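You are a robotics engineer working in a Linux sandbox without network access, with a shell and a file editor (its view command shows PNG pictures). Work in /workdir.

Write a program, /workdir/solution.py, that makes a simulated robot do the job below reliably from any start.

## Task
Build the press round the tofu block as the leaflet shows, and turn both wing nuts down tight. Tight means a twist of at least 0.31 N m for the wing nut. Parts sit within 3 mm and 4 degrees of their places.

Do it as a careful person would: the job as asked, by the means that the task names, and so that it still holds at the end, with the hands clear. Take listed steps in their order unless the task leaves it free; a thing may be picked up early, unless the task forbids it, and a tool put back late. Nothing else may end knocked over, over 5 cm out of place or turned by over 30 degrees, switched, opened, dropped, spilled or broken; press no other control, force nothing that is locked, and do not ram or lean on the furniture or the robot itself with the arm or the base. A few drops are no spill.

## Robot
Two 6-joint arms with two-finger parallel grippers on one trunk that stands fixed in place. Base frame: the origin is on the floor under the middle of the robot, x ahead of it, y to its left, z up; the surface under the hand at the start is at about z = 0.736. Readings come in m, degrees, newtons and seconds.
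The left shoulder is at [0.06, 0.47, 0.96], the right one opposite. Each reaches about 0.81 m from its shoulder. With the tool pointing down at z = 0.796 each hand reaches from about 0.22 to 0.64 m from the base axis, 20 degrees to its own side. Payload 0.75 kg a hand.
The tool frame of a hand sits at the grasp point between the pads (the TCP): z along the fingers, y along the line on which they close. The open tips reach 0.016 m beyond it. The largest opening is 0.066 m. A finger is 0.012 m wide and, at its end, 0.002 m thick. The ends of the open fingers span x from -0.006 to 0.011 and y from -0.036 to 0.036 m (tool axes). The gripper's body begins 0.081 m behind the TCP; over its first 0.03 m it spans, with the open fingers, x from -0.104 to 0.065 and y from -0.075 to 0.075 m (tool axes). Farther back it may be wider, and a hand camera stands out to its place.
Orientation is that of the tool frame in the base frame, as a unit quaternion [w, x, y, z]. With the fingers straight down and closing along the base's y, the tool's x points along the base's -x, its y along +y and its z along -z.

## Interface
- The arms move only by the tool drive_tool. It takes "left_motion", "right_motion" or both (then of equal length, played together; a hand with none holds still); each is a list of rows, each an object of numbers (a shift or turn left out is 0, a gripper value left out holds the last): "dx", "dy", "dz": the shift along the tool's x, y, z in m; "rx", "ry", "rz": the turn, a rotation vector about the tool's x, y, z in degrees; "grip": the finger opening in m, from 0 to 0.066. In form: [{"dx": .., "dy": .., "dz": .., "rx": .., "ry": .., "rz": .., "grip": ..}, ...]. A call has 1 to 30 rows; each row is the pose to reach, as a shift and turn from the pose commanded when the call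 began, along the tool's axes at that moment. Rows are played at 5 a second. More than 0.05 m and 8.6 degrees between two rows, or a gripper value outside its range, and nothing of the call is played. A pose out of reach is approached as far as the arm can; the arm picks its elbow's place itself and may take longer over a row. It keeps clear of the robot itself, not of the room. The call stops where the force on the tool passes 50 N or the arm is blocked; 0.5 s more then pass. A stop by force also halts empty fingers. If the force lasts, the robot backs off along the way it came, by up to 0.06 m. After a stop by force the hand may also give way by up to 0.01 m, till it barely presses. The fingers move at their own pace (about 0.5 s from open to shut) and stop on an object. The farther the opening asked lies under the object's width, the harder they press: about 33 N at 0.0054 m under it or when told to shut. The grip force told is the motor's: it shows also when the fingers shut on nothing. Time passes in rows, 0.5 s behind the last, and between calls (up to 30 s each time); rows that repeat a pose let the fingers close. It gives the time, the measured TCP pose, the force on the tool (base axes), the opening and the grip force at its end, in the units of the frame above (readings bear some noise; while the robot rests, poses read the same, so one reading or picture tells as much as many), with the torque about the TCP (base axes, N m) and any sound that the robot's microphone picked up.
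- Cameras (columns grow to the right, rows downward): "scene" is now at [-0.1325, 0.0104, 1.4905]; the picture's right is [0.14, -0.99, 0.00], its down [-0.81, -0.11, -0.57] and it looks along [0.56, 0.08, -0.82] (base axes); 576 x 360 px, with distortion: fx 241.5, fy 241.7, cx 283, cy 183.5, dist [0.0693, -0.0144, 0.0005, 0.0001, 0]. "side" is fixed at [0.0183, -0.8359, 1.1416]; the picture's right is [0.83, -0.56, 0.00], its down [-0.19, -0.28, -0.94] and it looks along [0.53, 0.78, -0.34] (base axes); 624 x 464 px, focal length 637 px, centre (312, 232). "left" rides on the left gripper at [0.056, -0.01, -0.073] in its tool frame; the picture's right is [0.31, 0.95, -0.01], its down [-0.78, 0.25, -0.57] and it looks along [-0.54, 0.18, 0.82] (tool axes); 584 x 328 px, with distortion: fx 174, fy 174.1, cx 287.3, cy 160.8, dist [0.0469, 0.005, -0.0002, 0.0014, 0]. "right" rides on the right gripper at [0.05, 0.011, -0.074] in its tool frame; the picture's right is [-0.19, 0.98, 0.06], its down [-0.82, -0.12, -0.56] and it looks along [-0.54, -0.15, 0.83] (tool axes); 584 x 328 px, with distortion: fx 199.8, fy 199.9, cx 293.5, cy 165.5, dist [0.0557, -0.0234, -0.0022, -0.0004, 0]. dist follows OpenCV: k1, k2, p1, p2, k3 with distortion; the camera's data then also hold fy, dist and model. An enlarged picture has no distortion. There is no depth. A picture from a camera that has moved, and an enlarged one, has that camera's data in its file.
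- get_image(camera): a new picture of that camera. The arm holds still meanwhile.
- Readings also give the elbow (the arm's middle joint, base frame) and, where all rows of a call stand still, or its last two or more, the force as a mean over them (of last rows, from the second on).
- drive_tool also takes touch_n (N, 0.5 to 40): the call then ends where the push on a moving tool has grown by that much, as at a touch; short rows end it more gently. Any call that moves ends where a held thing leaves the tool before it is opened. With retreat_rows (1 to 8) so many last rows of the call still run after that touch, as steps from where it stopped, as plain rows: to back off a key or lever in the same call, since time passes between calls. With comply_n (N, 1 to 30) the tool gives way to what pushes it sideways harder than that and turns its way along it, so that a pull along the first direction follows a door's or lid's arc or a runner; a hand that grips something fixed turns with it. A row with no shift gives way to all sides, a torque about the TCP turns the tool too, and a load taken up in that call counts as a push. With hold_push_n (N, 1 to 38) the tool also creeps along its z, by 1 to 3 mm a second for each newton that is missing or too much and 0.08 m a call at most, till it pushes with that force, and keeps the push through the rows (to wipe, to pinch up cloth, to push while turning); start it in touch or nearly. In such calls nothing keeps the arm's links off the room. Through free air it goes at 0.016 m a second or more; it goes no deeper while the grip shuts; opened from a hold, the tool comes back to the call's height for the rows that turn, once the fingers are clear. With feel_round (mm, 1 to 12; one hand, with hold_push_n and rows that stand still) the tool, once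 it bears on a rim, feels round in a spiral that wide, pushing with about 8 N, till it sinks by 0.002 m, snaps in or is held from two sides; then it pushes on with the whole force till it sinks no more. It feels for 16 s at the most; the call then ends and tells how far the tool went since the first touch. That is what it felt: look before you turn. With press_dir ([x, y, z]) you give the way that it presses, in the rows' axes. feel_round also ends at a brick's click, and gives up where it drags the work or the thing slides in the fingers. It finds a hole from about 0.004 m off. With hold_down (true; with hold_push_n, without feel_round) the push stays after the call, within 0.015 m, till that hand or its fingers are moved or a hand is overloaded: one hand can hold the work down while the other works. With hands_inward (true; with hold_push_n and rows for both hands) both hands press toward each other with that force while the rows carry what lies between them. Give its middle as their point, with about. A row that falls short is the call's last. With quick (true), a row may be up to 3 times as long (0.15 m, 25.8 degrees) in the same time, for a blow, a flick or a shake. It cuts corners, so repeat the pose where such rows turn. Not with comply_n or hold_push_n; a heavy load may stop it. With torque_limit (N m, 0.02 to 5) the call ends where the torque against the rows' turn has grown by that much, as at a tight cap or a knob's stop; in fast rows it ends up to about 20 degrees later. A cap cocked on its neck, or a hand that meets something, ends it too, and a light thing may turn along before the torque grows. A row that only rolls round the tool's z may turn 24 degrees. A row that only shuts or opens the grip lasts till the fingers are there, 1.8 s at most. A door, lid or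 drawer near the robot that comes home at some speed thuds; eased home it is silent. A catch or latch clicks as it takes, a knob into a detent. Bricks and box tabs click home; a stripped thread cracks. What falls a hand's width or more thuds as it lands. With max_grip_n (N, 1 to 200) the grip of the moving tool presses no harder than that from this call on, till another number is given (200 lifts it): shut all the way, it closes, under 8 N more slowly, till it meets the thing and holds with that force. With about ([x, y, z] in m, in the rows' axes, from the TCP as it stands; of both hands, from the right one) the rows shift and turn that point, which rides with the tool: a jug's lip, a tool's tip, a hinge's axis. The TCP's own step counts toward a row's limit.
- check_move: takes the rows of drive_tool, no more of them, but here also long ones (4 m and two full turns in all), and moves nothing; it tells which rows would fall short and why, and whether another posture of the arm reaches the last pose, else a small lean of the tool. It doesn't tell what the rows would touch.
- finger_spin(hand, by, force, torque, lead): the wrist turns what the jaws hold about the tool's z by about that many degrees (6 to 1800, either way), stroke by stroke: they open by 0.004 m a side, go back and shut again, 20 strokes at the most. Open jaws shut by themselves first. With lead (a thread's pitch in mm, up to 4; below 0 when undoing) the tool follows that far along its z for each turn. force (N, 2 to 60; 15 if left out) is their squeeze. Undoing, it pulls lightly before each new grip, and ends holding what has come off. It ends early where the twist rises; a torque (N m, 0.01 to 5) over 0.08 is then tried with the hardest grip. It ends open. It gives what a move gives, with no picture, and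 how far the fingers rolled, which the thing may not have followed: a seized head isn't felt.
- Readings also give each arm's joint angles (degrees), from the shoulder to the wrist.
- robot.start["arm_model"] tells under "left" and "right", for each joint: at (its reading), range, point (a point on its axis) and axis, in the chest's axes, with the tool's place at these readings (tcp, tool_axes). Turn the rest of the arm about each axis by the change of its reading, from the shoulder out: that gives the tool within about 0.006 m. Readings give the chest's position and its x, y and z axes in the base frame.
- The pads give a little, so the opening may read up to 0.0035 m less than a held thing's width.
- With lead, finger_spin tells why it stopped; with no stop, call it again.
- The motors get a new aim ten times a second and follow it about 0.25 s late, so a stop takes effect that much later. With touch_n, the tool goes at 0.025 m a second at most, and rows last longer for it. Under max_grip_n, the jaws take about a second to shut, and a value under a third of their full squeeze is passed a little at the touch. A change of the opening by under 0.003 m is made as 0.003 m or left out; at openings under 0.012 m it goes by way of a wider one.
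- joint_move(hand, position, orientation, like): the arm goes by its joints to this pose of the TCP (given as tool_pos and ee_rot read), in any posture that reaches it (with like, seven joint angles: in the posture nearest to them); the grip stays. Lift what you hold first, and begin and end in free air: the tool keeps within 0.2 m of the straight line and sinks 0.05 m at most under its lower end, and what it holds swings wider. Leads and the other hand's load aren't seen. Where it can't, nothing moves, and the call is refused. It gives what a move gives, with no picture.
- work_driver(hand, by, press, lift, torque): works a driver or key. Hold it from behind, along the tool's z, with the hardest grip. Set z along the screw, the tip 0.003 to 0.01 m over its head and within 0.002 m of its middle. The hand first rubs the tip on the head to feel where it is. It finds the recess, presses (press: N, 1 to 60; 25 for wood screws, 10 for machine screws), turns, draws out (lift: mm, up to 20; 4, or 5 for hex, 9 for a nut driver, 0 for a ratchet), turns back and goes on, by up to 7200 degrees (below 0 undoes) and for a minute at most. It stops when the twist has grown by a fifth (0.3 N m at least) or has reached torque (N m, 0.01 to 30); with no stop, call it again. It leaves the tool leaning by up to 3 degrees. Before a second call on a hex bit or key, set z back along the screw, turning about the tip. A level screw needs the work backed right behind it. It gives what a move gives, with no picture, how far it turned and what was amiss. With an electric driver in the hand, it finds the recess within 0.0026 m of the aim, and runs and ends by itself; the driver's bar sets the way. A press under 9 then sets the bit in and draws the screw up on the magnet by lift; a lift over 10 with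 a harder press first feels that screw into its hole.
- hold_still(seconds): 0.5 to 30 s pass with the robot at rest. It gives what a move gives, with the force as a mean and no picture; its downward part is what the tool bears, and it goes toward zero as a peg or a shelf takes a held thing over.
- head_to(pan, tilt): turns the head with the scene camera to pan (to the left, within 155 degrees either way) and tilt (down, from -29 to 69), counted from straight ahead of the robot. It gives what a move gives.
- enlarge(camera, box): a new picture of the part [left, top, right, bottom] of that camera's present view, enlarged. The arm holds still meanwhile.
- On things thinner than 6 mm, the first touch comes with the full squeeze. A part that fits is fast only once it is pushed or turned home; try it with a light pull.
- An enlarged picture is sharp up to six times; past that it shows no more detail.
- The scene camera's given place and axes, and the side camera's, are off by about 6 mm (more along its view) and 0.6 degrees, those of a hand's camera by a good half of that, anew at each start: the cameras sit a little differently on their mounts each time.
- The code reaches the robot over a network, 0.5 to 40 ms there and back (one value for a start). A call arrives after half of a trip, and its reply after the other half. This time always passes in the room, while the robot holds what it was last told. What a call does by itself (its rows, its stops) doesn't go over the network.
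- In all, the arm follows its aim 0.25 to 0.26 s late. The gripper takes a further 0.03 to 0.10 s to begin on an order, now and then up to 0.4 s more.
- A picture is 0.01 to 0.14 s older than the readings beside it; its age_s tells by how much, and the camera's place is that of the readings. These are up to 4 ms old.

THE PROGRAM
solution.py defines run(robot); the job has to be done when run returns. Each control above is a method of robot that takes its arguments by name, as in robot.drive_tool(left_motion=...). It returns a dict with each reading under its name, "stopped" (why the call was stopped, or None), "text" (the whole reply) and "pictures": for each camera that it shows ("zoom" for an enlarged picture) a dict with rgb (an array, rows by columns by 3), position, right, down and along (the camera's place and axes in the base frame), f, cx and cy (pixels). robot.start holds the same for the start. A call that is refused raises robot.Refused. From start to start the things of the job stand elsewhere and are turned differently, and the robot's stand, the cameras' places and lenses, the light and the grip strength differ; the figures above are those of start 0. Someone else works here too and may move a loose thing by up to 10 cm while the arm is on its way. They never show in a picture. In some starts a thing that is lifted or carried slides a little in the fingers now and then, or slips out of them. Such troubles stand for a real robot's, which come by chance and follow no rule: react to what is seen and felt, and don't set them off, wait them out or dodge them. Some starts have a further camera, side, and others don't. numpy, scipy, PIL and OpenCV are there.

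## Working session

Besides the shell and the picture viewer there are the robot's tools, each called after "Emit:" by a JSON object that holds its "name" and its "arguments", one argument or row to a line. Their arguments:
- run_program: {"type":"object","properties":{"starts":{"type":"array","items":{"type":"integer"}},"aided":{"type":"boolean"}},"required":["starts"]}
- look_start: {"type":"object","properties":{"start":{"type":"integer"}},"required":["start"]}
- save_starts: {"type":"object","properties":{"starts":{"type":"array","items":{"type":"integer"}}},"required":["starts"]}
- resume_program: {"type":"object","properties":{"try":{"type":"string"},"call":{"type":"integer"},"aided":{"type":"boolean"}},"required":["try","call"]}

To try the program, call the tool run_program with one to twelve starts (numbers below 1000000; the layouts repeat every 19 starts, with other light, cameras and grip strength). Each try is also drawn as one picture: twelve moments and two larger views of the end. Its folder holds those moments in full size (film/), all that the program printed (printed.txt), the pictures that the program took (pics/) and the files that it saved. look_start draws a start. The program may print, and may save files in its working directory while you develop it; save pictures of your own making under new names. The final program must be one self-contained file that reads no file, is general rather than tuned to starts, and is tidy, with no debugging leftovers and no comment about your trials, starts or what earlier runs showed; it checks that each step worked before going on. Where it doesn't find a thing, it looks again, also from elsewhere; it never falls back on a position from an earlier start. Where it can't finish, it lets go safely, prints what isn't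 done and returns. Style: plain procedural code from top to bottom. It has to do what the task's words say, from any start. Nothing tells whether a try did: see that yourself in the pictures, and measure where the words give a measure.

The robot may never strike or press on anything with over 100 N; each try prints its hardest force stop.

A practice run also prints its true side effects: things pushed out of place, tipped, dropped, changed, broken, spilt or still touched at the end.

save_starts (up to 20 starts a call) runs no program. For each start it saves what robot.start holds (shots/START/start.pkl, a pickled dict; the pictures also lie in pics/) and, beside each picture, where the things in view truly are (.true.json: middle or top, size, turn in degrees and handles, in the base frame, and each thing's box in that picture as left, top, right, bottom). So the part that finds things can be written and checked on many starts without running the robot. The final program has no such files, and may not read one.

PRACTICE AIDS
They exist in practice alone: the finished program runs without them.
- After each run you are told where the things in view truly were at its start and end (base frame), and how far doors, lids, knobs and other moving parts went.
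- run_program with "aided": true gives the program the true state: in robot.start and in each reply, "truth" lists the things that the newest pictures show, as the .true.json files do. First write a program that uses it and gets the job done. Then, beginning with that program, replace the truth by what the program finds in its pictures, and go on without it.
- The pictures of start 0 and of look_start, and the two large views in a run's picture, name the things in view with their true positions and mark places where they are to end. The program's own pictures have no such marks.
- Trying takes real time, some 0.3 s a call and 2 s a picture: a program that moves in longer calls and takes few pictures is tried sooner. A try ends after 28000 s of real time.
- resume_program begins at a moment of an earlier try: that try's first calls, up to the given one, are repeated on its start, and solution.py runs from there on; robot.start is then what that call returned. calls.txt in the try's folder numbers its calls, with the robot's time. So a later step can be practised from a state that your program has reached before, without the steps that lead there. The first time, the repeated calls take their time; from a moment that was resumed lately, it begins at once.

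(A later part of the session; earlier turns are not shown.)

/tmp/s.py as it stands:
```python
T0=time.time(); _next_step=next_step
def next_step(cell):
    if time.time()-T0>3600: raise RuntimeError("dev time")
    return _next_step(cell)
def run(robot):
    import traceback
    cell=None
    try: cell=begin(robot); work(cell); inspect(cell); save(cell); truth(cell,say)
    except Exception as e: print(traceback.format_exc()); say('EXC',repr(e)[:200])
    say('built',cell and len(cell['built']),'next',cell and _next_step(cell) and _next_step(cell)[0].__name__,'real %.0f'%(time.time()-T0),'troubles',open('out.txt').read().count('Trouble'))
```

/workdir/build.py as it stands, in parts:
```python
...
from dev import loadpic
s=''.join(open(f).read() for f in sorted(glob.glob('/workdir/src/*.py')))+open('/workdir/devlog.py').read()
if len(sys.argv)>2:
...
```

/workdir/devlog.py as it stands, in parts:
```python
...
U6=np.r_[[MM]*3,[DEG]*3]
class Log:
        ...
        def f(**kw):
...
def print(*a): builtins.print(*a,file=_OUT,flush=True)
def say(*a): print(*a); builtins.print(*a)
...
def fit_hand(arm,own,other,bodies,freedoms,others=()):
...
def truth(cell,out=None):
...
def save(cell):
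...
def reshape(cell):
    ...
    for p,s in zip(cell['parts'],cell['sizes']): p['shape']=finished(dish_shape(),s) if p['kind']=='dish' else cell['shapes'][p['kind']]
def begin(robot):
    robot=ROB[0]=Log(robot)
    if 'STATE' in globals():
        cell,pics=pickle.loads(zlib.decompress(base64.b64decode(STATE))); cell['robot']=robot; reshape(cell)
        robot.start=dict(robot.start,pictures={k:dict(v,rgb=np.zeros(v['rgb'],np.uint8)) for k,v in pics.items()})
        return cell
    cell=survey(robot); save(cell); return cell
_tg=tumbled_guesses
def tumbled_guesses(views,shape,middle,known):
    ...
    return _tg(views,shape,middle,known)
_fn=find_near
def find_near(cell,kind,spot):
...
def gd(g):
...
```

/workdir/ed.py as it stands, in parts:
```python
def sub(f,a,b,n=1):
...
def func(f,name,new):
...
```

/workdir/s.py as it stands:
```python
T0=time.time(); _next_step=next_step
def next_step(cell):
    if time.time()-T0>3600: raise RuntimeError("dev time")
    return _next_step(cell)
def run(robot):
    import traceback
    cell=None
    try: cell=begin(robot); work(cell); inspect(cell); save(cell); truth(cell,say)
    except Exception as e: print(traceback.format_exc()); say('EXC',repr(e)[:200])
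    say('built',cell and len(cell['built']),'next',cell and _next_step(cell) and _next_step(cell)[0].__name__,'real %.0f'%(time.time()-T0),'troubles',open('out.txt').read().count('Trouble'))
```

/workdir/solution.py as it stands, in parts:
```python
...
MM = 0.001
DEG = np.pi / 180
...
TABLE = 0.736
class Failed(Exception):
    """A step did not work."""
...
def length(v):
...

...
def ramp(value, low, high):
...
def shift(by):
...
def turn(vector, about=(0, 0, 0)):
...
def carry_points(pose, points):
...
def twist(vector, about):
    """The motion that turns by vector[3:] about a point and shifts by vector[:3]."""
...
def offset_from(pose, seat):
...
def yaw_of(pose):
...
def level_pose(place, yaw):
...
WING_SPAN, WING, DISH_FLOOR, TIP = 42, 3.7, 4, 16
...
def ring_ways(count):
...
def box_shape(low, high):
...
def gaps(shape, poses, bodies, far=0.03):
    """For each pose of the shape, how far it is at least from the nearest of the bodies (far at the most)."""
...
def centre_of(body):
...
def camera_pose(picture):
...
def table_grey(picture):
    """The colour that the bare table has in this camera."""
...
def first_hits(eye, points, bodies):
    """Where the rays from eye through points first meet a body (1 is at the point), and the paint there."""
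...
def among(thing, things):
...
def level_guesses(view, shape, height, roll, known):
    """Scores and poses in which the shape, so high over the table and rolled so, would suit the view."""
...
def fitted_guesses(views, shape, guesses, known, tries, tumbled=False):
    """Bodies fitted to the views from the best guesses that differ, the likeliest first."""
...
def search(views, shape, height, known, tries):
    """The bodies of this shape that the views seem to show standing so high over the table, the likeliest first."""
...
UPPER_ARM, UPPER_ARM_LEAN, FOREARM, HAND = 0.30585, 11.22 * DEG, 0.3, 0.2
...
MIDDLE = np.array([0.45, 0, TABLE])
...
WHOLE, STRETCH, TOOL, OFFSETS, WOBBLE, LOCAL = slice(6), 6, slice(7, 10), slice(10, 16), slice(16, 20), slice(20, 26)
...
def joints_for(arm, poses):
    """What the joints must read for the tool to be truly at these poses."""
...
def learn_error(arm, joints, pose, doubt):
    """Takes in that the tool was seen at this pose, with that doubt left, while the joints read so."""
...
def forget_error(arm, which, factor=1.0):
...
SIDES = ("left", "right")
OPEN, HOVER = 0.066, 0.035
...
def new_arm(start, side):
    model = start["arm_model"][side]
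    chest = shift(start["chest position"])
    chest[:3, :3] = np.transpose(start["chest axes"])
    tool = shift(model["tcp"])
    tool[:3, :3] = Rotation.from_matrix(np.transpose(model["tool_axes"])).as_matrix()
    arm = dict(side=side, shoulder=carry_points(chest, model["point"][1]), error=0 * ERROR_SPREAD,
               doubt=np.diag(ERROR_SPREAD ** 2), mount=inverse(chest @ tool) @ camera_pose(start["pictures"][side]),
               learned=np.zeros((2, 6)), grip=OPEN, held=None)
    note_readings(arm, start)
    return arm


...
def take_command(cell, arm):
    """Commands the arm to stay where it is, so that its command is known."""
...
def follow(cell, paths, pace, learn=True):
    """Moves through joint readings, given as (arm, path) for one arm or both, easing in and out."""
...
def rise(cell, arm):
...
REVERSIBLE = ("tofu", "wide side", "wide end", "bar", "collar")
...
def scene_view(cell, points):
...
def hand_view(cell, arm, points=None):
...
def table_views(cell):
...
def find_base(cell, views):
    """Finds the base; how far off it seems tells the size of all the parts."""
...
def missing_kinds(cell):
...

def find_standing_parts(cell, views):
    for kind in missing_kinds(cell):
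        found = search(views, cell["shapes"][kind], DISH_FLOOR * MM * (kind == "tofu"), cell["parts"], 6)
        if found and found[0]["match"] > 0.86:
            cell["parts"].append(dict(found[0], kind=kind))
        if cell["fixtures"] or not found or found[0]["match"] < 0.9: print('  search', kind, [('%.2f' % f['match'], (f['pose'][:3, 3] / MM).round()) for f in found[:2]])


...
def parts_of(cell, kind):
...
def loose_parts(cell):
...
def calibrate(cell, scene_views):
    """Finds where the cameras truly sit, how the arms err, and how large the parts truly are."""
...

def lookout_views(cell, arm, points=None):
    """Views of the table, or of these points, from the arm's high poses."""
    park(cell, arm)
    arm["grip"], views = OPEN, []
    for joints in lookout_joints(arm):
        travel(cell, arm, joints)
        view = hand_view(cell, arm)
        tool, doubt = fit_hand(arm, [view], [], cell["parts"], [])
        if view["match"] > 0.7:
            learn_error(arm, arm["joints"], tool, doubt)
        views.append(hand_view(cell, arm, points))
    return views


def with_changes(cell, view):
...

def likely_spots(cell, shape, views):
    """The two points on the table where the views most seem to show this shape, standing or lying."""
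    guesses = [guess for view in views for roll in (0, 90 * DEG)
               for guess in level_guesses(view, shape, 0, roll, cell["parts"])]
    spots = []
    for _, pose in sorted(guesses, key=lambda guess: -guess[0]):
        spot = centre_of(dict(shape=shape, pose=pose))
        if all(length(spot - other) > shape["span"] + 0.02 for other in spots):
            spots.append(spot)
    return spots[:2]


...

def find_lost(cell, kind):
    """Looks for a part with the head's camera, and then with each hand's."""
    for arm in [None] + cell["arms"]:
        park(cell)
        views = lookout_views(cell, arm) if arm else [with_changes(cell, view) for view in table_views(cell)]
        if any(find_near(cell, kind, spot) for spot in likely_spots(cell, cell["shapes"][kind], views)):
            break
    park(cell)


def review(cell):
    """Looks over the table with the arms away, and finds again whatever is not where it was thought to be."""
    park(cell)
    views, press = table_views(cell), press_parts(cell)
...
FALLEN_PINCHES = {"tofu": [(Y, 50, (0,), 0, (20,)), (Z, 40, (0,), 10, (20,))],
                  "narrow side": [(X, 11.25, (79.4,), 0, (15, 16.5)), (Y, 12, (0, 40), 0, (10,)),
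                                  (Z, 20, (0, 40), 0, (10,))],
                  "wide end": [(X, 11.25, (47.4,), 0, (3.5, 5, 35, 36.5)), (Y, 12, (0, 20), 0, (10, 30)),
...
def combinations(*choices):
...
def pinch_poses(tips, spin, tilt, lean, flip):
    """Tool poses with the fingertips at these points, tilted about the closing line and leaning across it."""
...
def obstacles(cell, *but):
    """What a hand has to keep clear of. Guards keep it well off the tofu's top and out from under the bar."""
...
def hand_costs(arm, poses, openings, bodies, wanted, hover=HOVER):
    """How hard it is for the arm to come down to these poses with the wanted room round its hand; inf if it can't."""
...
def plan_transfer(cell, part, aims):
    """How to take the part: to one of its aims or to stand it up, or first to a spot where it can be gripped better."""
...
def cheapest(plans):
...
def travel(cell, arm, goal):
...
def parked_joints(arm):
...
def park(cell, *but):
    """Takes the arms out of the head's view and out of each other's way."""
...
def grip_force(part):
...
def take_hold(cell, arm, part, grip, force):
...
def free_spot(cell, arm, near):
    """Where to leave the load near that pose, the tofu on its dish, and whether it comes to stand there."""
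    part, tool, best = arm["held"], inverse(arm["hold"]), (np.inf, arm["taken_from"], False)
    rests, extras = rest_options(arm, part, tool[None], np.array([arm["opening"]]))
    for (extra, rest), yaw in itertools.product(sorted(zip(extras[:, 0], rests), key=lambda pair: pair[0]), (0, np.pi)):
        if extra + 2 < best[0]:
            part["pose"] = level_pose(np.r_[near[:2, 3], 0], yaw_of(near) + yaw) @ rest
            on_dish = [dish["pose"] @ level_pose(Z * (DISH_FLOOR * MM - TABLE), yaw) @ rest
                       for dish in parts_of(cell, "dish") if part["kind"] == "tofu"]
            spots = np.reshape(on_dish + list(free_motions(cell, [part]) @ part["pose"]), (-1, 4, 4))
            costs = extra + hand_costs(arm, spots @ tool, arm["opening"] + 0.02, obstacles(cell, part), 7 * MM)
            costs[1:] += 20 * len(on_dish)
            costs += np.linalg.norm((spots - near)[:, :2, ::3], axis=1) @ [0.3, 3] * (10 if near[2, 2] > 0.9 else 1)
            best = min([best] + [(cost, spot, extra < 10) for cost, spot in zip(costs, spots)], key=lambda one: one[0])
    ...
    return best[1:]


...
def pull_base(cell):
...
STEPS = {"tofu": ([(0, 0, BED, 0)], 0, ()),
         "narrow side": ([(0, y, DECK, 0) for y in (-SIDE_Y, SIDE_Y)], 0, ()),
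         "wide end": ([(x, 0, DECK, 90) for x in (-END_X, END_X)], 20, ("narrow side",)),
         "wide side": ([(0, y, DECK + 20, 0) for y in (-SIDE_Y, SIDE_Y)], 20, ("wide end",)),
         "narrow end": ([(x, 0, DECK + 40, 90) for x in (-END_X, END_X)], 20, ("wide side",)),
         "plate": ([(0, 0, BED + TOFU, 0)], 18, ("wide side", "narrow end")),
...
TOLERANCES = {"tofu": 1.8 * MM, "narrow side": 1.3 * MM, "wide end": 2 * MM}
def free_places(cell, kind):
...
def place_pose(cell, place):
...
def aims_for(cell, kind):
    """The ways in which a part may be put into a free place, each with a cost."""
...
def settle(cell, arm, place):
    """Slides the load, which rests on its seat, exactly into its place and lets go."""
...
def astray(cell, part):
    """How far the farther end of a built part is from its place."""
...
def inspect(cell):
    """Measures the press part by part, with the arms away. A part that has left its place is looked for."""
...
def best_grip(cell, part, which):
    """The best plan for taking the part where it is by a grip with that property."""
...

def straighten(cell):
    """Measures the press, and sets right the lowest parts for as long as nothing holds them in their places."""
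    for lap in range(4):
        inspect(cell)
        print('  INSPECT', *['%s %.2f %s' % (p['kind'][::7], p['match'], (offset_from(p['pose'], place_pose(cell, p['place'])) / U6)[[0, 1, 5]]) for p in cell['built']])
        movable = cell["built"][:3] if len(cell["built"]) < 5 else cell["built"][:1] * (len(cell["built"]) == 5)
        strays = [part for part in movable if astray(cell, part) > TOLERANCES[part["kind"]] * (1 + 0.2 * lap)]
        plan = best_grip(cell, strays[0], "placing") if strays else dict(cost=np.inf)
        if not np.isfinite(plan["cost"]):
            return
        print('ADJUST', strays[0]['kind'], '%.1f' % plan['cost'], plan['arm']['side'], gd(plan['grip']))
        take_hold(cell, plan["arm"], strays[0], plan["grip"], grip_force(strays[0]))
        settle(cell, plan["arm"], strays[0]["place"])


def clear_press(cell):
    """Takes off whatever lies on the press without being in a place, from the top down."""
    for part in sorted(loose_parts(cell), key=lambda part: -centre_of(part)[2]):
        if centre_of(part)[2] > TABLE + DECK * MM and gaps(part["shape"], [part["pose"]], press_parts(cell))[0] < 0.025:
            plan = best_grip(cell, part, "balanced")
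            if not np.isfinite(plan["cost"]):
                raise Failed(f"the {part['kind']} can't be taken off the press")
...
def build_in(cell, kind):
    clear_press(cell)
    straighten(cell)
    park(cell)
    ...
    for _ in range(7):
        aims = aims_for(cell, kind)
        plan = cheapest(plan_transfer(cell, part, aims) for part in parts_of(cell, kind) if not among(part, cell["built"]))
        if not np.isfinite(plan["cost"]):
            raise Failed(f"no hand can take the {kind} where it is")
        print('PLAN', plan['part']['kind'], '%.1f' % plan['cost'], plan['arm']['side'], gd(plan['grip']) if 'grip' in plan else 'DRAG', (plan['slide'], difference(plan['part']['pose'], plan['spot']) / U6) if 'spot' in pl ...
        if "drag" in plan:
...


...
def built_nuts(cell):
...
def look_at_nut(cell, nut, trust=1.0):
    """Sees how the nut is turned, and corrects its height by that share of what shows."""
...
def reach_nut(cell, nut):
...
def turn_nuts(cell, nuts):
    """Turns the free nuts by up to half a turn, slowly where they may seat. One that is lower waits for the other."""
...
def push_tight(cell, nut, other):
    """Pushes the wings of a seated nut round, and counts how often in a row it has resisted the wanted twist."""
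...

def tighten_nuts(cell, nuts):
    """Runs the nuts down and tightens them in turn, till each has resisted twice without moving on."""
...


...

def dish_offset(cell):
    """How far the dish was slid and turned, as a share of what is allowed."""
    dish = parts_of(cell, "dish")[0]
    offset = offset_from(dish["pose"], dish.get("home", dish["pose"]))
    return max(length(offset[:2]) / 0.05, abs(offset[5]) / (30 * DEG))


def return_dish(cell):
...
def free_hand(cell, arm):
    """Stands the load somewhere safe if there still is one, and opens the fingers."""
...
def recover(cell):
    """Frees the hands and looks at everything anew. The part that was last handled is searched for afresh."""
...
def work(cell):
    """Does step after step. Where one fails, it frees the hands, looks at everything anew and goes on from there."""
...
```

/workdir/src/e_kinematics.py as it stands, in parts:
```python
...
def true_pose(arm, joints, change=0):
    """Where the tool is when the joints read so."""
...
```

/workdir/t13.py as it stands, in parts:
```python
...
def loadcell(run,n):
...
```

```bash
cd /workdir; cp -r src /tmp/src_029; cat > /tmp/e.py <<'E'
from ed import *
func('g','lookout_views','''
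def viewpoints(cell, arm, spot, count):
    """Joints for poses, well apart, in which the hand points at the spot from some way off and has a free view."""
    poses = pinch_poses(spot, *combinations(range(0, 360, 30), (20, 38, 55), [0], (0, 90, 180, 270))) @ shift(-Z * 0.2)
    hidden = first_hits(spot, (poses @ arm["mount"])[:, :3, 3], cell["parts"])[0] < 1
    costs = hand_costs(arm, poses, OPEN, obstacles(cell), 0.03) + 2 * poses[:, 2, 2] + 5 * hidden
    costs[poses[:, 0, 3] - HAND * poses[:, 0, 2] < 0.2] = np.inf
    chosen = []
    while len(chosen) < count and np.isfinite(costs.min()):
        chosen.append(poses[costs.argmin()])
        costs += 6 * ramp(np.linalg.norm((poses - chosen[-1])[:, :3, 3], axis=1), 0.2, 0)
    return [joints_for(arm, pose) for pose in chosen]


def views_round(cell, arm, spot, radius, count):
    """Views of all within the radius of that spot, by the hand's camera from so many sides."""
    park(cell, arm)
    arm["grip"], views = OPEN, []
    for joints in viewpoints(cell, arm, spot, count):
        travel(cell, arm, joints)
        view = hand_view(cell, arm)
        tool, doubt = fit_hand(arm, [view], [], cell["parts"], [])
        if view["match"] > 0.7:
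            learn_error(arm, arm["joints"], tool, doubt)
        views.append(hand_view(cell, arm, spot + ring_ways(8) * radius))
    return views


def sweep_views(cell, arm):
    """Views by the hand's camera that cover its side of the table."""
    side = np.sign(arm["shoulder"][1])
    return [view for x, y in ((0.52, 0.06), (0.62, 0.35), (0.38, 0.48), (0.34, 0.2))
            for view in views_round(cell, arm, np.r_[x, side * y, TABLE + 0.01], 0.25, 1)]
''')
func('g','likely_spots','''
def likely_spots(cell, shape, views, checked):
    """Up to three new points on the table where the views seem to show this shape, standing or lying.

    Far ones count less, since the leaflet there has pictures of the parts.
    """
    guesses = [guess for view in views for roll in (0, 90 * DEG)
               for guess in level_guesses(view, shape, 0, roll, cell["parts"])]
    spots = []
    for _, pose in sorted(guesses, key=lambda guess: 0.4 * ramp(guess[1][0, 3], 0.74, 0.79) - guess[0]):
        spot = centre_of(dict(shape=shape, pose=pose))
        if all(length(spot - other) > 0.7 * shape["span"] + 0.015 for other in spots + checked):
            spots.append(spot)
    return spots[:3]
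''')
func('g','find_near','''
def plainest_pose(kind, shape, pose):
    """Of the poses that look alike, the most upright one; a collar's x is level."""
    if kind in REVERSIBLE and pose[2, 2] < 0:
        pose = pose @ turn(X * np.pi, Z * shape["top"] / 2)
    if kind == "collar":
        pose = pose @ turn(Z * np.arctan2(-pose[2, 0], pose[2, 1]))
    standing = level_pose(np.r_[centre_of(dict(shape=shape, pose=pose))[:2], TABLE], yaw_of(pose))
    return standing if abs(carry_points(standing - pose, shape["corners"])).max() < 2 * MM else pose


def find_near(cell, kind, spot):
    """Looks at that spot from several sides for a part that may lie anyhow. Tells whether it was there."""
    shape, known = cell["shapes"][kind], cell["parts"]
    radius = shape["span"] + 0.05
    park(cell)
    views = [with_changes(cell, scene_view(cell, spot + ring_ways(8) * radius))]
    views += views_round(cell, cell["arms"][int(spot[1] < 0)], spot, radius, 3)
    found = fitted_guesses(views, shape, tumbled_guesses(views, shape, spot, known), known, 8, True)
    found += search(views, shape, standing_height(kind), known, 3)
    for part in sorted(found, key=lambda part: -part["merit"]):
        print('  near', kind, '%.2f/%d' % (part["match"], part["seen"]), (centre_of(part) - Z * TABLE) / MM, Rotation.from_matrix(part["pose"][:3, :3]).as_euler('ZYX') / DEG) if part["merit"] == max(p["merit"] for p in found) else None
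        if part["match"] > 0.75 and gaps(shape, [part["pose"]], known)[0] > -4 * MM:
            cell["parts"].append(dict(part, kind=kind, pose=plainest_pose(kind, shape, part["pose"])))
            return True
    return False
''')
func('g','find_lost','''
def find_lost(cell, kind):
    """Looks for a part with the head's camera, and then with each hand's."""
    checked = []
    for arm in [None] + cell["arms"]:
        park(cell)
        views = sweep_views(cell, arm) if arm else [with_changes(cell, view) for view in table_views(cell)]
        spots = likely_spots(cell, cell["shapes"][kind], views, checked)
        if any(find_near(cell, kind, spot) for spot in spots):
            break
        checked += spots
    park(cell)
''')
func('g','find_standing_parts','''
def standing_height(kind):
    return DISH_FLOOR * MM if kind == "tofu" else 0


def find_standing_parts(cell, views):
    for kind in missing_kinds(cell):
        found = search(views, cell["shapes"][kind], standing_height(kind), cell["parts"], 6)
        if found and found[0]["match"] > 0.86:
            cell["parts"].append(dict(found[0], kind=kind))
        if not found or found[0]["match"] < 0.9: print('  search', kind, [('%.2f' % f['match'], (f['pose'][:3, 3] / MM).round()) for f in found[:2]])
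''')
sub('g','''    find_standing_parts(cell, views)
    for kind in missing_kinds(cell):
        find_lost''','''    for kind in missing_kinds(cell):
        find_lost''')
func('g','survey','''
def survey(cell, pan):
    """Finds the parts and gets to know the robot's errors, with the head turned so many degrees to the left."""
    robot = cell["robot"]
    for arm in cell["arms"]:
        forget_error(arm, slice(None))
        take_command(cell, arm)
    follow(cell, [(arm, [parked_joints(arm)]) for arm in cell["arms"]], 0.045)
    robot.head_to(pan=pan, tilt=50)
    picture = robot.get_image(camera="scene")["pictures"]["scene"]
    cell.update(parts=[], scene=dict(pose=camera_pose(picture), grey=table_grey(picture)))
    views = table_views(cell)
    find_base(cell, views)
    find_standing_parts(cell, views)
    calibrate(cell, views)
    robot_frame = twist(np.mean([arm["error"][WHOLE] for arm in cell["arms"]], 0), MIDDLE)
    cell["front"] = carry_points(robot_frame, (0.225, 0, TABLE)) * [1, 1, 0] + Z * TABLE
    cell["fixtures"] = [dict(shape=box_shape((-400, -700, 0), corner), pose=shift(cell["front"]))
                        for corner in ((5, 700, 15), (-44, 700, 140))]
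    review(cell)
''')
sub('f','''               learned=np.zeros((2, 6)), grip=OPEN, held=None)''','''               grey=table_grey(start["pictures"][side]), learned=np.zeros((2, 6)), grip=OPEN, held=None)''')
sub('h','''(Y, 12, (0, 40), 0, (10,)),
                                  (Z, 20, (0, 40)''','''(Y, 12, (0, 40), 0, (4, 10)),
                                  (Z, 20, (0, 40)''')
sub('i','arm["opening"] + 0.02, obstacles','arm["opening"] + 0.01, obstacles')
# tofu re-seat
func('k','straighten','''
def straighten(cell):
    """Measures the press, and sets right the lowest parts for as long as nothing holds them in their places.

    If the tofu has shifted under the upper boards, these are taken off again, once.
    """
    for lap in range(4):
        inspect(cell)
        print('  INSPECT', *['%s %.2f %s' % (p['kind'][::7], p['match'], (offset_from(p['pose'], place_pose(cell, p['place'])) / U6)[[0, 1, 5]]) for p in cell['built']])
        if 5 < len(cell["built"]) < 10 and astray(cell, cell["built"][0]) > 2.9 * MM and not cell["rebuilt"]:
            cell.update(rebuilt=True, built=cell["built"][:5])
            clear_press(cell)
        movable = cell["built"][:3] if len(cell["built"]) < 5 else cell["built"][:1] * (len(cell["built"]) == 5)
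        strays = [part for part in movable if astray(cell, part) > TOLERANCES[part["kind"]] * (1 + 0.2 * lap)]
        plan = best_grip(cell, strays[0], "placing") if strays else dict(cost=np.inf)
        if not np.isfinite(plan["cost"]):
            return
        print('ADJUST', strays[0]['kind'], '%.1f' % plan['cost'], plan['arm']['side'], gd(plan['grip']))
        take_hold(cell, plan["arm"], strays[0], plan["grip"], grip_force(strays[0]))
        settle(cell, plan["arm"], strays[0]["place"])
''')
sub('k','''        aims = aims_for(cell, kind)
        plan = cheapest(plan_transfer(cell, part, aims) for part in parts_of(cell, kind) if not among(part, cell["built"]))
        if not np.isfinite(plan["cost"]):
            raise Failed(f"no hand can take the {kind} where it is")''','''        aims = aims_for(cell, kind)
        plan = cheapest(plan_transfer(cell, part, aims) for part in loose_parts(cell) if part["kind"] == kind)
        if not np.isfinite(plan["cost"]):
            raise Failed(f"no {kind} is found where a hand can take it")''')
func('l','tighten_nuts','''
def tighten_nuts(cell):
    """Runs the nuts down and tightens them in turn, till each has resisted twice without moving on."""
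    inspect(cell)
    nuts = built_nuts(cell)
    for nut in nuts:
        reach_nut(cell, nut)
    for _ in range(40):
        nut, other = sorted(nuts, key=lambda nut: (nut["resisted"], not nut["seated"]))
        if nut["resisted"] > 1:
            for nut in nuts:
                rise(cell, nut["arm"])
            inspect(cell)
            return
        if nut["seated"]:
            push_tight(cell, nut, other)
        else:
            turn_nuts(cell, nuts)
        for nut in nuts:
            look_at_nut(cell, nut, 0.4)
    raise Failed("the nuts don't get tight")
''')
func('n','dish_offset','''
def dish_offset(cell):
    """How far the dish was slid and turned, as a share of what is allowed."""
    offsets = [offset_from(dish["pose"], dish["home"]) for dish in parts_of(cell, "dish") if "home" in dish]
    return max((max(length(offset[:2]) / 0.05, abs(offset[5]) / (30 * DEG)) for offset in offsets), default=0)
''')
func('n','next_step','''
def steps_left(cell):
    """What is not done yet, in its order."""
    done = {"survey": cell["fixtures"], "base": cell["pulled"], **{kind: not free_places(cell, kind) for kind in STEPS},
            "dish": dish_offset(cell) < 0.72 or cell["dish moves"] > 2,
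            "tightening": sum(nut["resisted"] > 1 for nut in built_nuts(cell)) == 2}
    return [step for step in done if not done[step]]


def do_step(cell, step, failures):
    if step == "survey":
        survey(cell, (0, 12, -12)[failures % 3])
    elif step == "base":
        pull_base(cell)
    elif step == "dish":
        return_dish(cell)
    elif step == "tightening":
        tighten_nuts(cell)
    else:
        build_in(cell, step)
''')
func('n','work','''
def withdraw(cell, arm):
    """Frees the hand and takes it away from the work."""
    for _ in range(3):
        try:
            free_hand(cell, arm)
            park(cell, *(other for other in cell["arms"] if other is not arm))
            return
        except (Failed, cell["robot"].Refused) as trouble:
            print(f"Trouble in letting go: {trouble}.")


def report(cell):
    faults = steps_left(cell) + [f"the {part['kind']} is {astray(cell, part) / MM:.0f} mm off its place"
                                 for part in cell["built"] if astray(cell, part) > 3 * MM]
    faults += ["the dish is not back in its place"] * int(dish_offset(cell) > 1)
    print(f"Not done: {', '.join(faults)}." if faults else "The press is built and both nuts are tight.")


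def new_cell(robot):
    """All that is known about the robot and the things on the table."""
    return {"robot": robot, "arms": [new_arm(robot.start, side) for side in SIDES], "parts": [], "built": [],
            "fixtures": [], "failed grips": [], "pulled": False, "rebuilt": False, "dish moves": 0}


def run(robot):
    """Does step after step. Where one fails, it frees the hands, looks at everything anew and goes on from there."""
    cell, failures = new_cell(robot), 0
    for _ in range(70):
        try:
            if failures and "survey" not in steps_left(cell):
                recover(cell)
            do_step(cell, steps_left(cell)[0], failures)
            failures = 0
        except (Failed, robot.Refused) as trouble:
            print(f"Trouble: {trouble}.")
            failures += 1
        if failures > 5 or not steps_left(cell):
            break
    for arm in cell["arms"]:
        withdraw(cell, arm)
    report(cell)
''')
s=open('/workdir/devlog.py').read()
a=s.index('def begin(robot):'); b=s.index('_tg=tumbled_guesses')
s=s[:a]+'''_new_cell=new_cell; CELL=[None]
def new_cell(robot):
    if 'STATE' in globals():
        cell,pics=pickle.loads(zlib.decompress(base64.b64decode(STATE))); cell['robot']=robot; reshape(cell); cell.setdefault('rebuilt',False)
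        robot.start=dict(robot.start,pictures={k:dict(v,rgb=np.zeros(v['rgb'],np.uint8)) for k,v in pics.items()})
    else: cell=_new_cell(robot)
    CELL[0]=cell; return cell
def begin(robot):
    robot=ROB[0]=Log(robot); cell=new_cell(robot)
    if not cell['fixtures']: survey(cell,0); save(cell)
    return cell
'''+s[b:]
open('/workdir/devlog.py','w').write(s)
open('/tmp/s.py','w').write('''T0=time.time(); _do_step=do_step; _run=run
def do_step(cell,*a):
    if time.time()-T0>5400: raise RuntimeError("dev time")
    _do_step(cell,*a); save(cell)
def run(robot):
    import traceback
    ROB[0]=Log(robot)
    try: _run(ROB[0]); truth(CELL[0],say)
    except Exception as e: print(traceback.format_exc()); say('EXC',repr(e)[:200])
    T=[l for l in open('out.txt') if l.startswith(('Trouble','Not done','The press'))]
    say('built',len(CELL[0]['built']),'real %.0f'%(time.time()-T0),*[l.strip()[:70] for l in T[-7:]])
''')
E
PYTHONPATH=$PYTHONPATH:/workdir python /tmp/e.py && cp /tmp/s.py s.py && python build.py /tmp/s.py && python lint.py solution.py; cat /tmp/f.py; cat t13.py | head -30
```

```text
UNDEFINED STATE in new_cell
UNUSED begin
from t13 import *
import builtins
def eul(P): return (Rotation.from_matrix(P[:3,:3]).as_euler('ZYX')/DEG).round()
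import warnings; warnings.simplefilter('ignore')
run=sys.argv[1]; n=sorted(int(f.split('cell')[1][:-4]) for f in glob.glob('runs/%s/cell*'%run))[1]
c=loadcell('runs/'+run,n); c['failed grips']=[]
rng=np.random.default_rng(1)
for p in loose_parts(c):
    if p['kind']=='dish' or (len(sys.argv)>2 and p['kind'] not in sys.argv[2:]): continue
    P0=p['pose']; r={'nut':123,'plate':125}.get(p['kind'],90)*rng.choice([-1,1])
    p['pose']=lying_poses(p['shape'],np.array([[*P0[:2,3],P0[2,3]-TABLE,yaw_of(P0),0,r*DEG]]))[0]
    print('==',p['kind'],P0[:2,3].round(2),eul(p['pose']))
    for i in range(6):
        if not fallen(p): break
        t=time.time(); pl=plan_transfer(c,p,[])
        if not np.isfinite(pl['cost']): print('  NONE'); break
        print('  %.0fs %.1f'%(time.time()-t,pl['cost']),pl['arm']['side'],'DRAG' if 'drag' in pl else ('w%.0f slant %.0f'%(pl['grip']['width']/MM,np.arccos(-(p['pose']@pl['grip']['pose'])[2,2])/DEG)),'slide' if pl.get('slide') else 'carry' if 'spot' in pl else '',end='')
        if 'drag' in pl: p['pose']=pl['drag']@p['pose']; print()
        elif pl.get('slide'): p['pose']=pl['spot']; print(pl['spot'][:2,3].round(2),eul(pl['spot']))
        else:
            a=pl['arm']; a.update(held=p,hold=inverse(pl['grip']['pose']),opening=pl['grip']['width'],taken_from=p['pose']); t=time.time()
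            s,st=free_spot(c,a,pl.get('spot',p['pose'])); a['held']=None
            p['pose']=level_pose(np.r_[s[:2,3],TABLE],yaw_of(s)) if st else s
            if time.time()-t>8: print('   slow',time.time()-t)
    p['pose']=P0
from sim import *
import glob
def loadcell(run,n):
    c=pickle.load(open('%s/cell%03d.pkl'%(run,n),'rb')); c['shapes']=part_shapes(c['size'])
    for p,s in zip(c['parts'],c['sizes']): p['shape']=finished(dish_shape(),s) if p['kind']=='dish' else c['shapes'][p['kind']]
    return c
def dishvar(L,W,H,size):
    shape = new_shape()
    add_solid(shape, box_corners((-L+3, -W+3, 0), (L-3, W-3, DISH_FLOOR)), BLUE)
    for out, along, far, half in ((X, Y, L, W-10), (-X, Y, L, W-10), (Y, X, W, L-10), (-Y, X, W, L-10)):
        a, b = out * far + along * half, out * far - along * half
        add_line(shape, a + H * Z, b + H * Z, out, Z, 1.0, BLUE)
        add_line(shape, a - 2 * out, b - 2 * out, out, -Z, 1.0, BLUE, 0.5)
        add_line(shape, a + H * Z - 3 * out, b + H * Z - 3 * out, -out, Z, 0.5, BLUE, 0.5)
        add_solid(shape, box_corners(b - 3 * out - 5 * along, a + 5 * along + H * Z), BLUE)
    return finished(shape,size)
if __name__=='__main__':
  ims=[]
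  for run in ['runs/009_start21','runs/009_start24','runs/009_start4','runs/009_start8','runs/007_start1','runs/007_start3']:
    L,P=pics(run); T=[r['truth'] for n,k,r in L if n=='enlarge'][0]
    SC=np.mean([t['size'][0]/n for t in T for k,n in(('press base',.244),('wide side board',.170),('wide end board',.106),('pressing plate',.119)) if t['name']==k]); z=T[0]['foot_top_z'][0]
    ps=[loadpic(f) for cam,n,f,r,i in P if n=='enlarge']; grey=table_grey(ps[0],z)
    sv=[make_view(p,grey,camera_pose(p)) for p in ps[1:]]
    sh=part_shapes(SC*MM); tofu=search(sv[1:2],sh['tofu'],[shift(Z*(z+.004))],WORK_AREA,[])[0]; fit(sv[1:2],[tofu],[freedom([tofu],tofu['pose'][:3,3],[.003,.003,.003,0,0,.02])])
    res=[]
    for l in [74]:
        for w in [41]:
            d=dict(shape=dishvar(l,w,8,MM),pose=shift(-Z*.004)@tofu['pose']); fit(sv[1:2],[d],[sliding(d,8*MM,DEG)],[tofu]); res.append((d['match'],l,w,d))
    res.sort(key=lambda r:-r[0]); print(run,round(SC,3),T[1]['size'],[(round(r[0],2),r[1],r[2]) for r in res[:4]],(carry_points(inverse(res[0][3]['pose']),tofu['pose'][:3,3])/MM).round())
    im=overlay(globals(),sv[1],[res[0][3]],[tofu],4); c=(project(sv[1],tofu['pose'][:3,3])[0]*4).astype(int); ims.append(im[c[1]-170:c[1]+130,c[0]-290:c[0]+290])
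```

```bash
cd /workdir; cat > /tmp/v.py <<'E'
from t13 import *
run='028_start38'; ns=sorted(int(f.split('cell')[1][:-4]) for f in glob.glob('runs/%s/cell*'%run))
c=loadcell('runs/'+run,ns[12])
for arm in c['arms']:
    s=np.sign(arm['shoulder'][1])
    for x,y in ((0.52, 0.06), (0.62, 0.35), (0.38, 0.48), (0.34, 0.2),(0.76,0.4),(0.26,0.02),(0.44,0.02),(0.68,0.0)):
        t=time.time(); V=viewpoints(c,arm,np.r_[x,s*y,TABLE+.01],3)
        print(arm['side'],x,y,'%.1fs'%(time.time()-t),*[((true_pose(arm,j)[:3,3]-[x,s*y,TABLE])/MM).round() for j in V],*[round(j[5]/DEG) for j in V])
E
PYTHONPATH=$PYTHONPATH:/workdir python /tmp/v.py 2>&1 | tail -20
```

```text
left 0.52 0.06 0.0s [  3.  74. 213.] [-117.  -68.  179.] [ -0. 178. 132.] -32 76 -63
left 0.62 0.35 0.0s [-62. -36. 214.] [-86. 155. 134.] [ -89. -155.  132.] -65 32 56
left 0.38 0.48 0.0s [-62. -36. 214.] [117.  64. 180.] [  89. -155.  132.] -62 69 24
left 0.34 0.2 0.0s [-62. -36. 214.] [117.  64. 180.] [ -3. 177. 134.] -110 41 -126
left 0.76 0.4 0.0s [-74.  -3. 213.] [-89. 155. 132.] [-155.  -89.  132.] 77 -81 59
left 0.26 0.02 0.0s [ 66.  38. 212.] [ 89. 155. 132.] [ -3.  74. 213.] -82 -50 122
left 0.44 0.02 0.0s [  3.  74. 213.] [ 89. 155. 132.] [-76.  -0. 212.] -40 -69 105
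left 0.68 0.0 0.0s [-68. 117. 179.] [-175.    0.  136.] [-89. 155. 132.] -137 -102 -77
right 0.52 0.06 0.0s [-62. -36. 214.] [   0. -178.  132.] [-135.    0.  179.] 18 60 -93
right 0.62 0.35 0.0s [-62. -36. 214.] [-88. 152. 136.] [   0. -178.  132.] -27 115 70
right 0.38 0.48 0.0s [-62. -36. 214.] [ 68. 117. 179.] [   0. -178.  132.] -61 -32 33
right 0.34 0.2 0.0s [-62. -36. 214.] [  89. -155.  132.] [ 66.  38. 212.] 29 40 11
right 0.76 0.4 0.0s [-114.   69.  180.] [ -89. -155.  132.] [-155.   89.  132.] -19 79 -68
right 0.26 0.02 0.0s [ -3. -74. 213.] [117. -68. 179.] [   3. -177.  134.] -129 63 -57
right 0.44 0.02 0.0s [-76.   0. 212.] [  68. -117.  179.] [  -3. -177.  134.] -113 79 143
right 0.68 0.0 0.0s [-117.  -64.  180.] [ -89. -155.  132.] [-175.    0.  136.] -71 77 94
```

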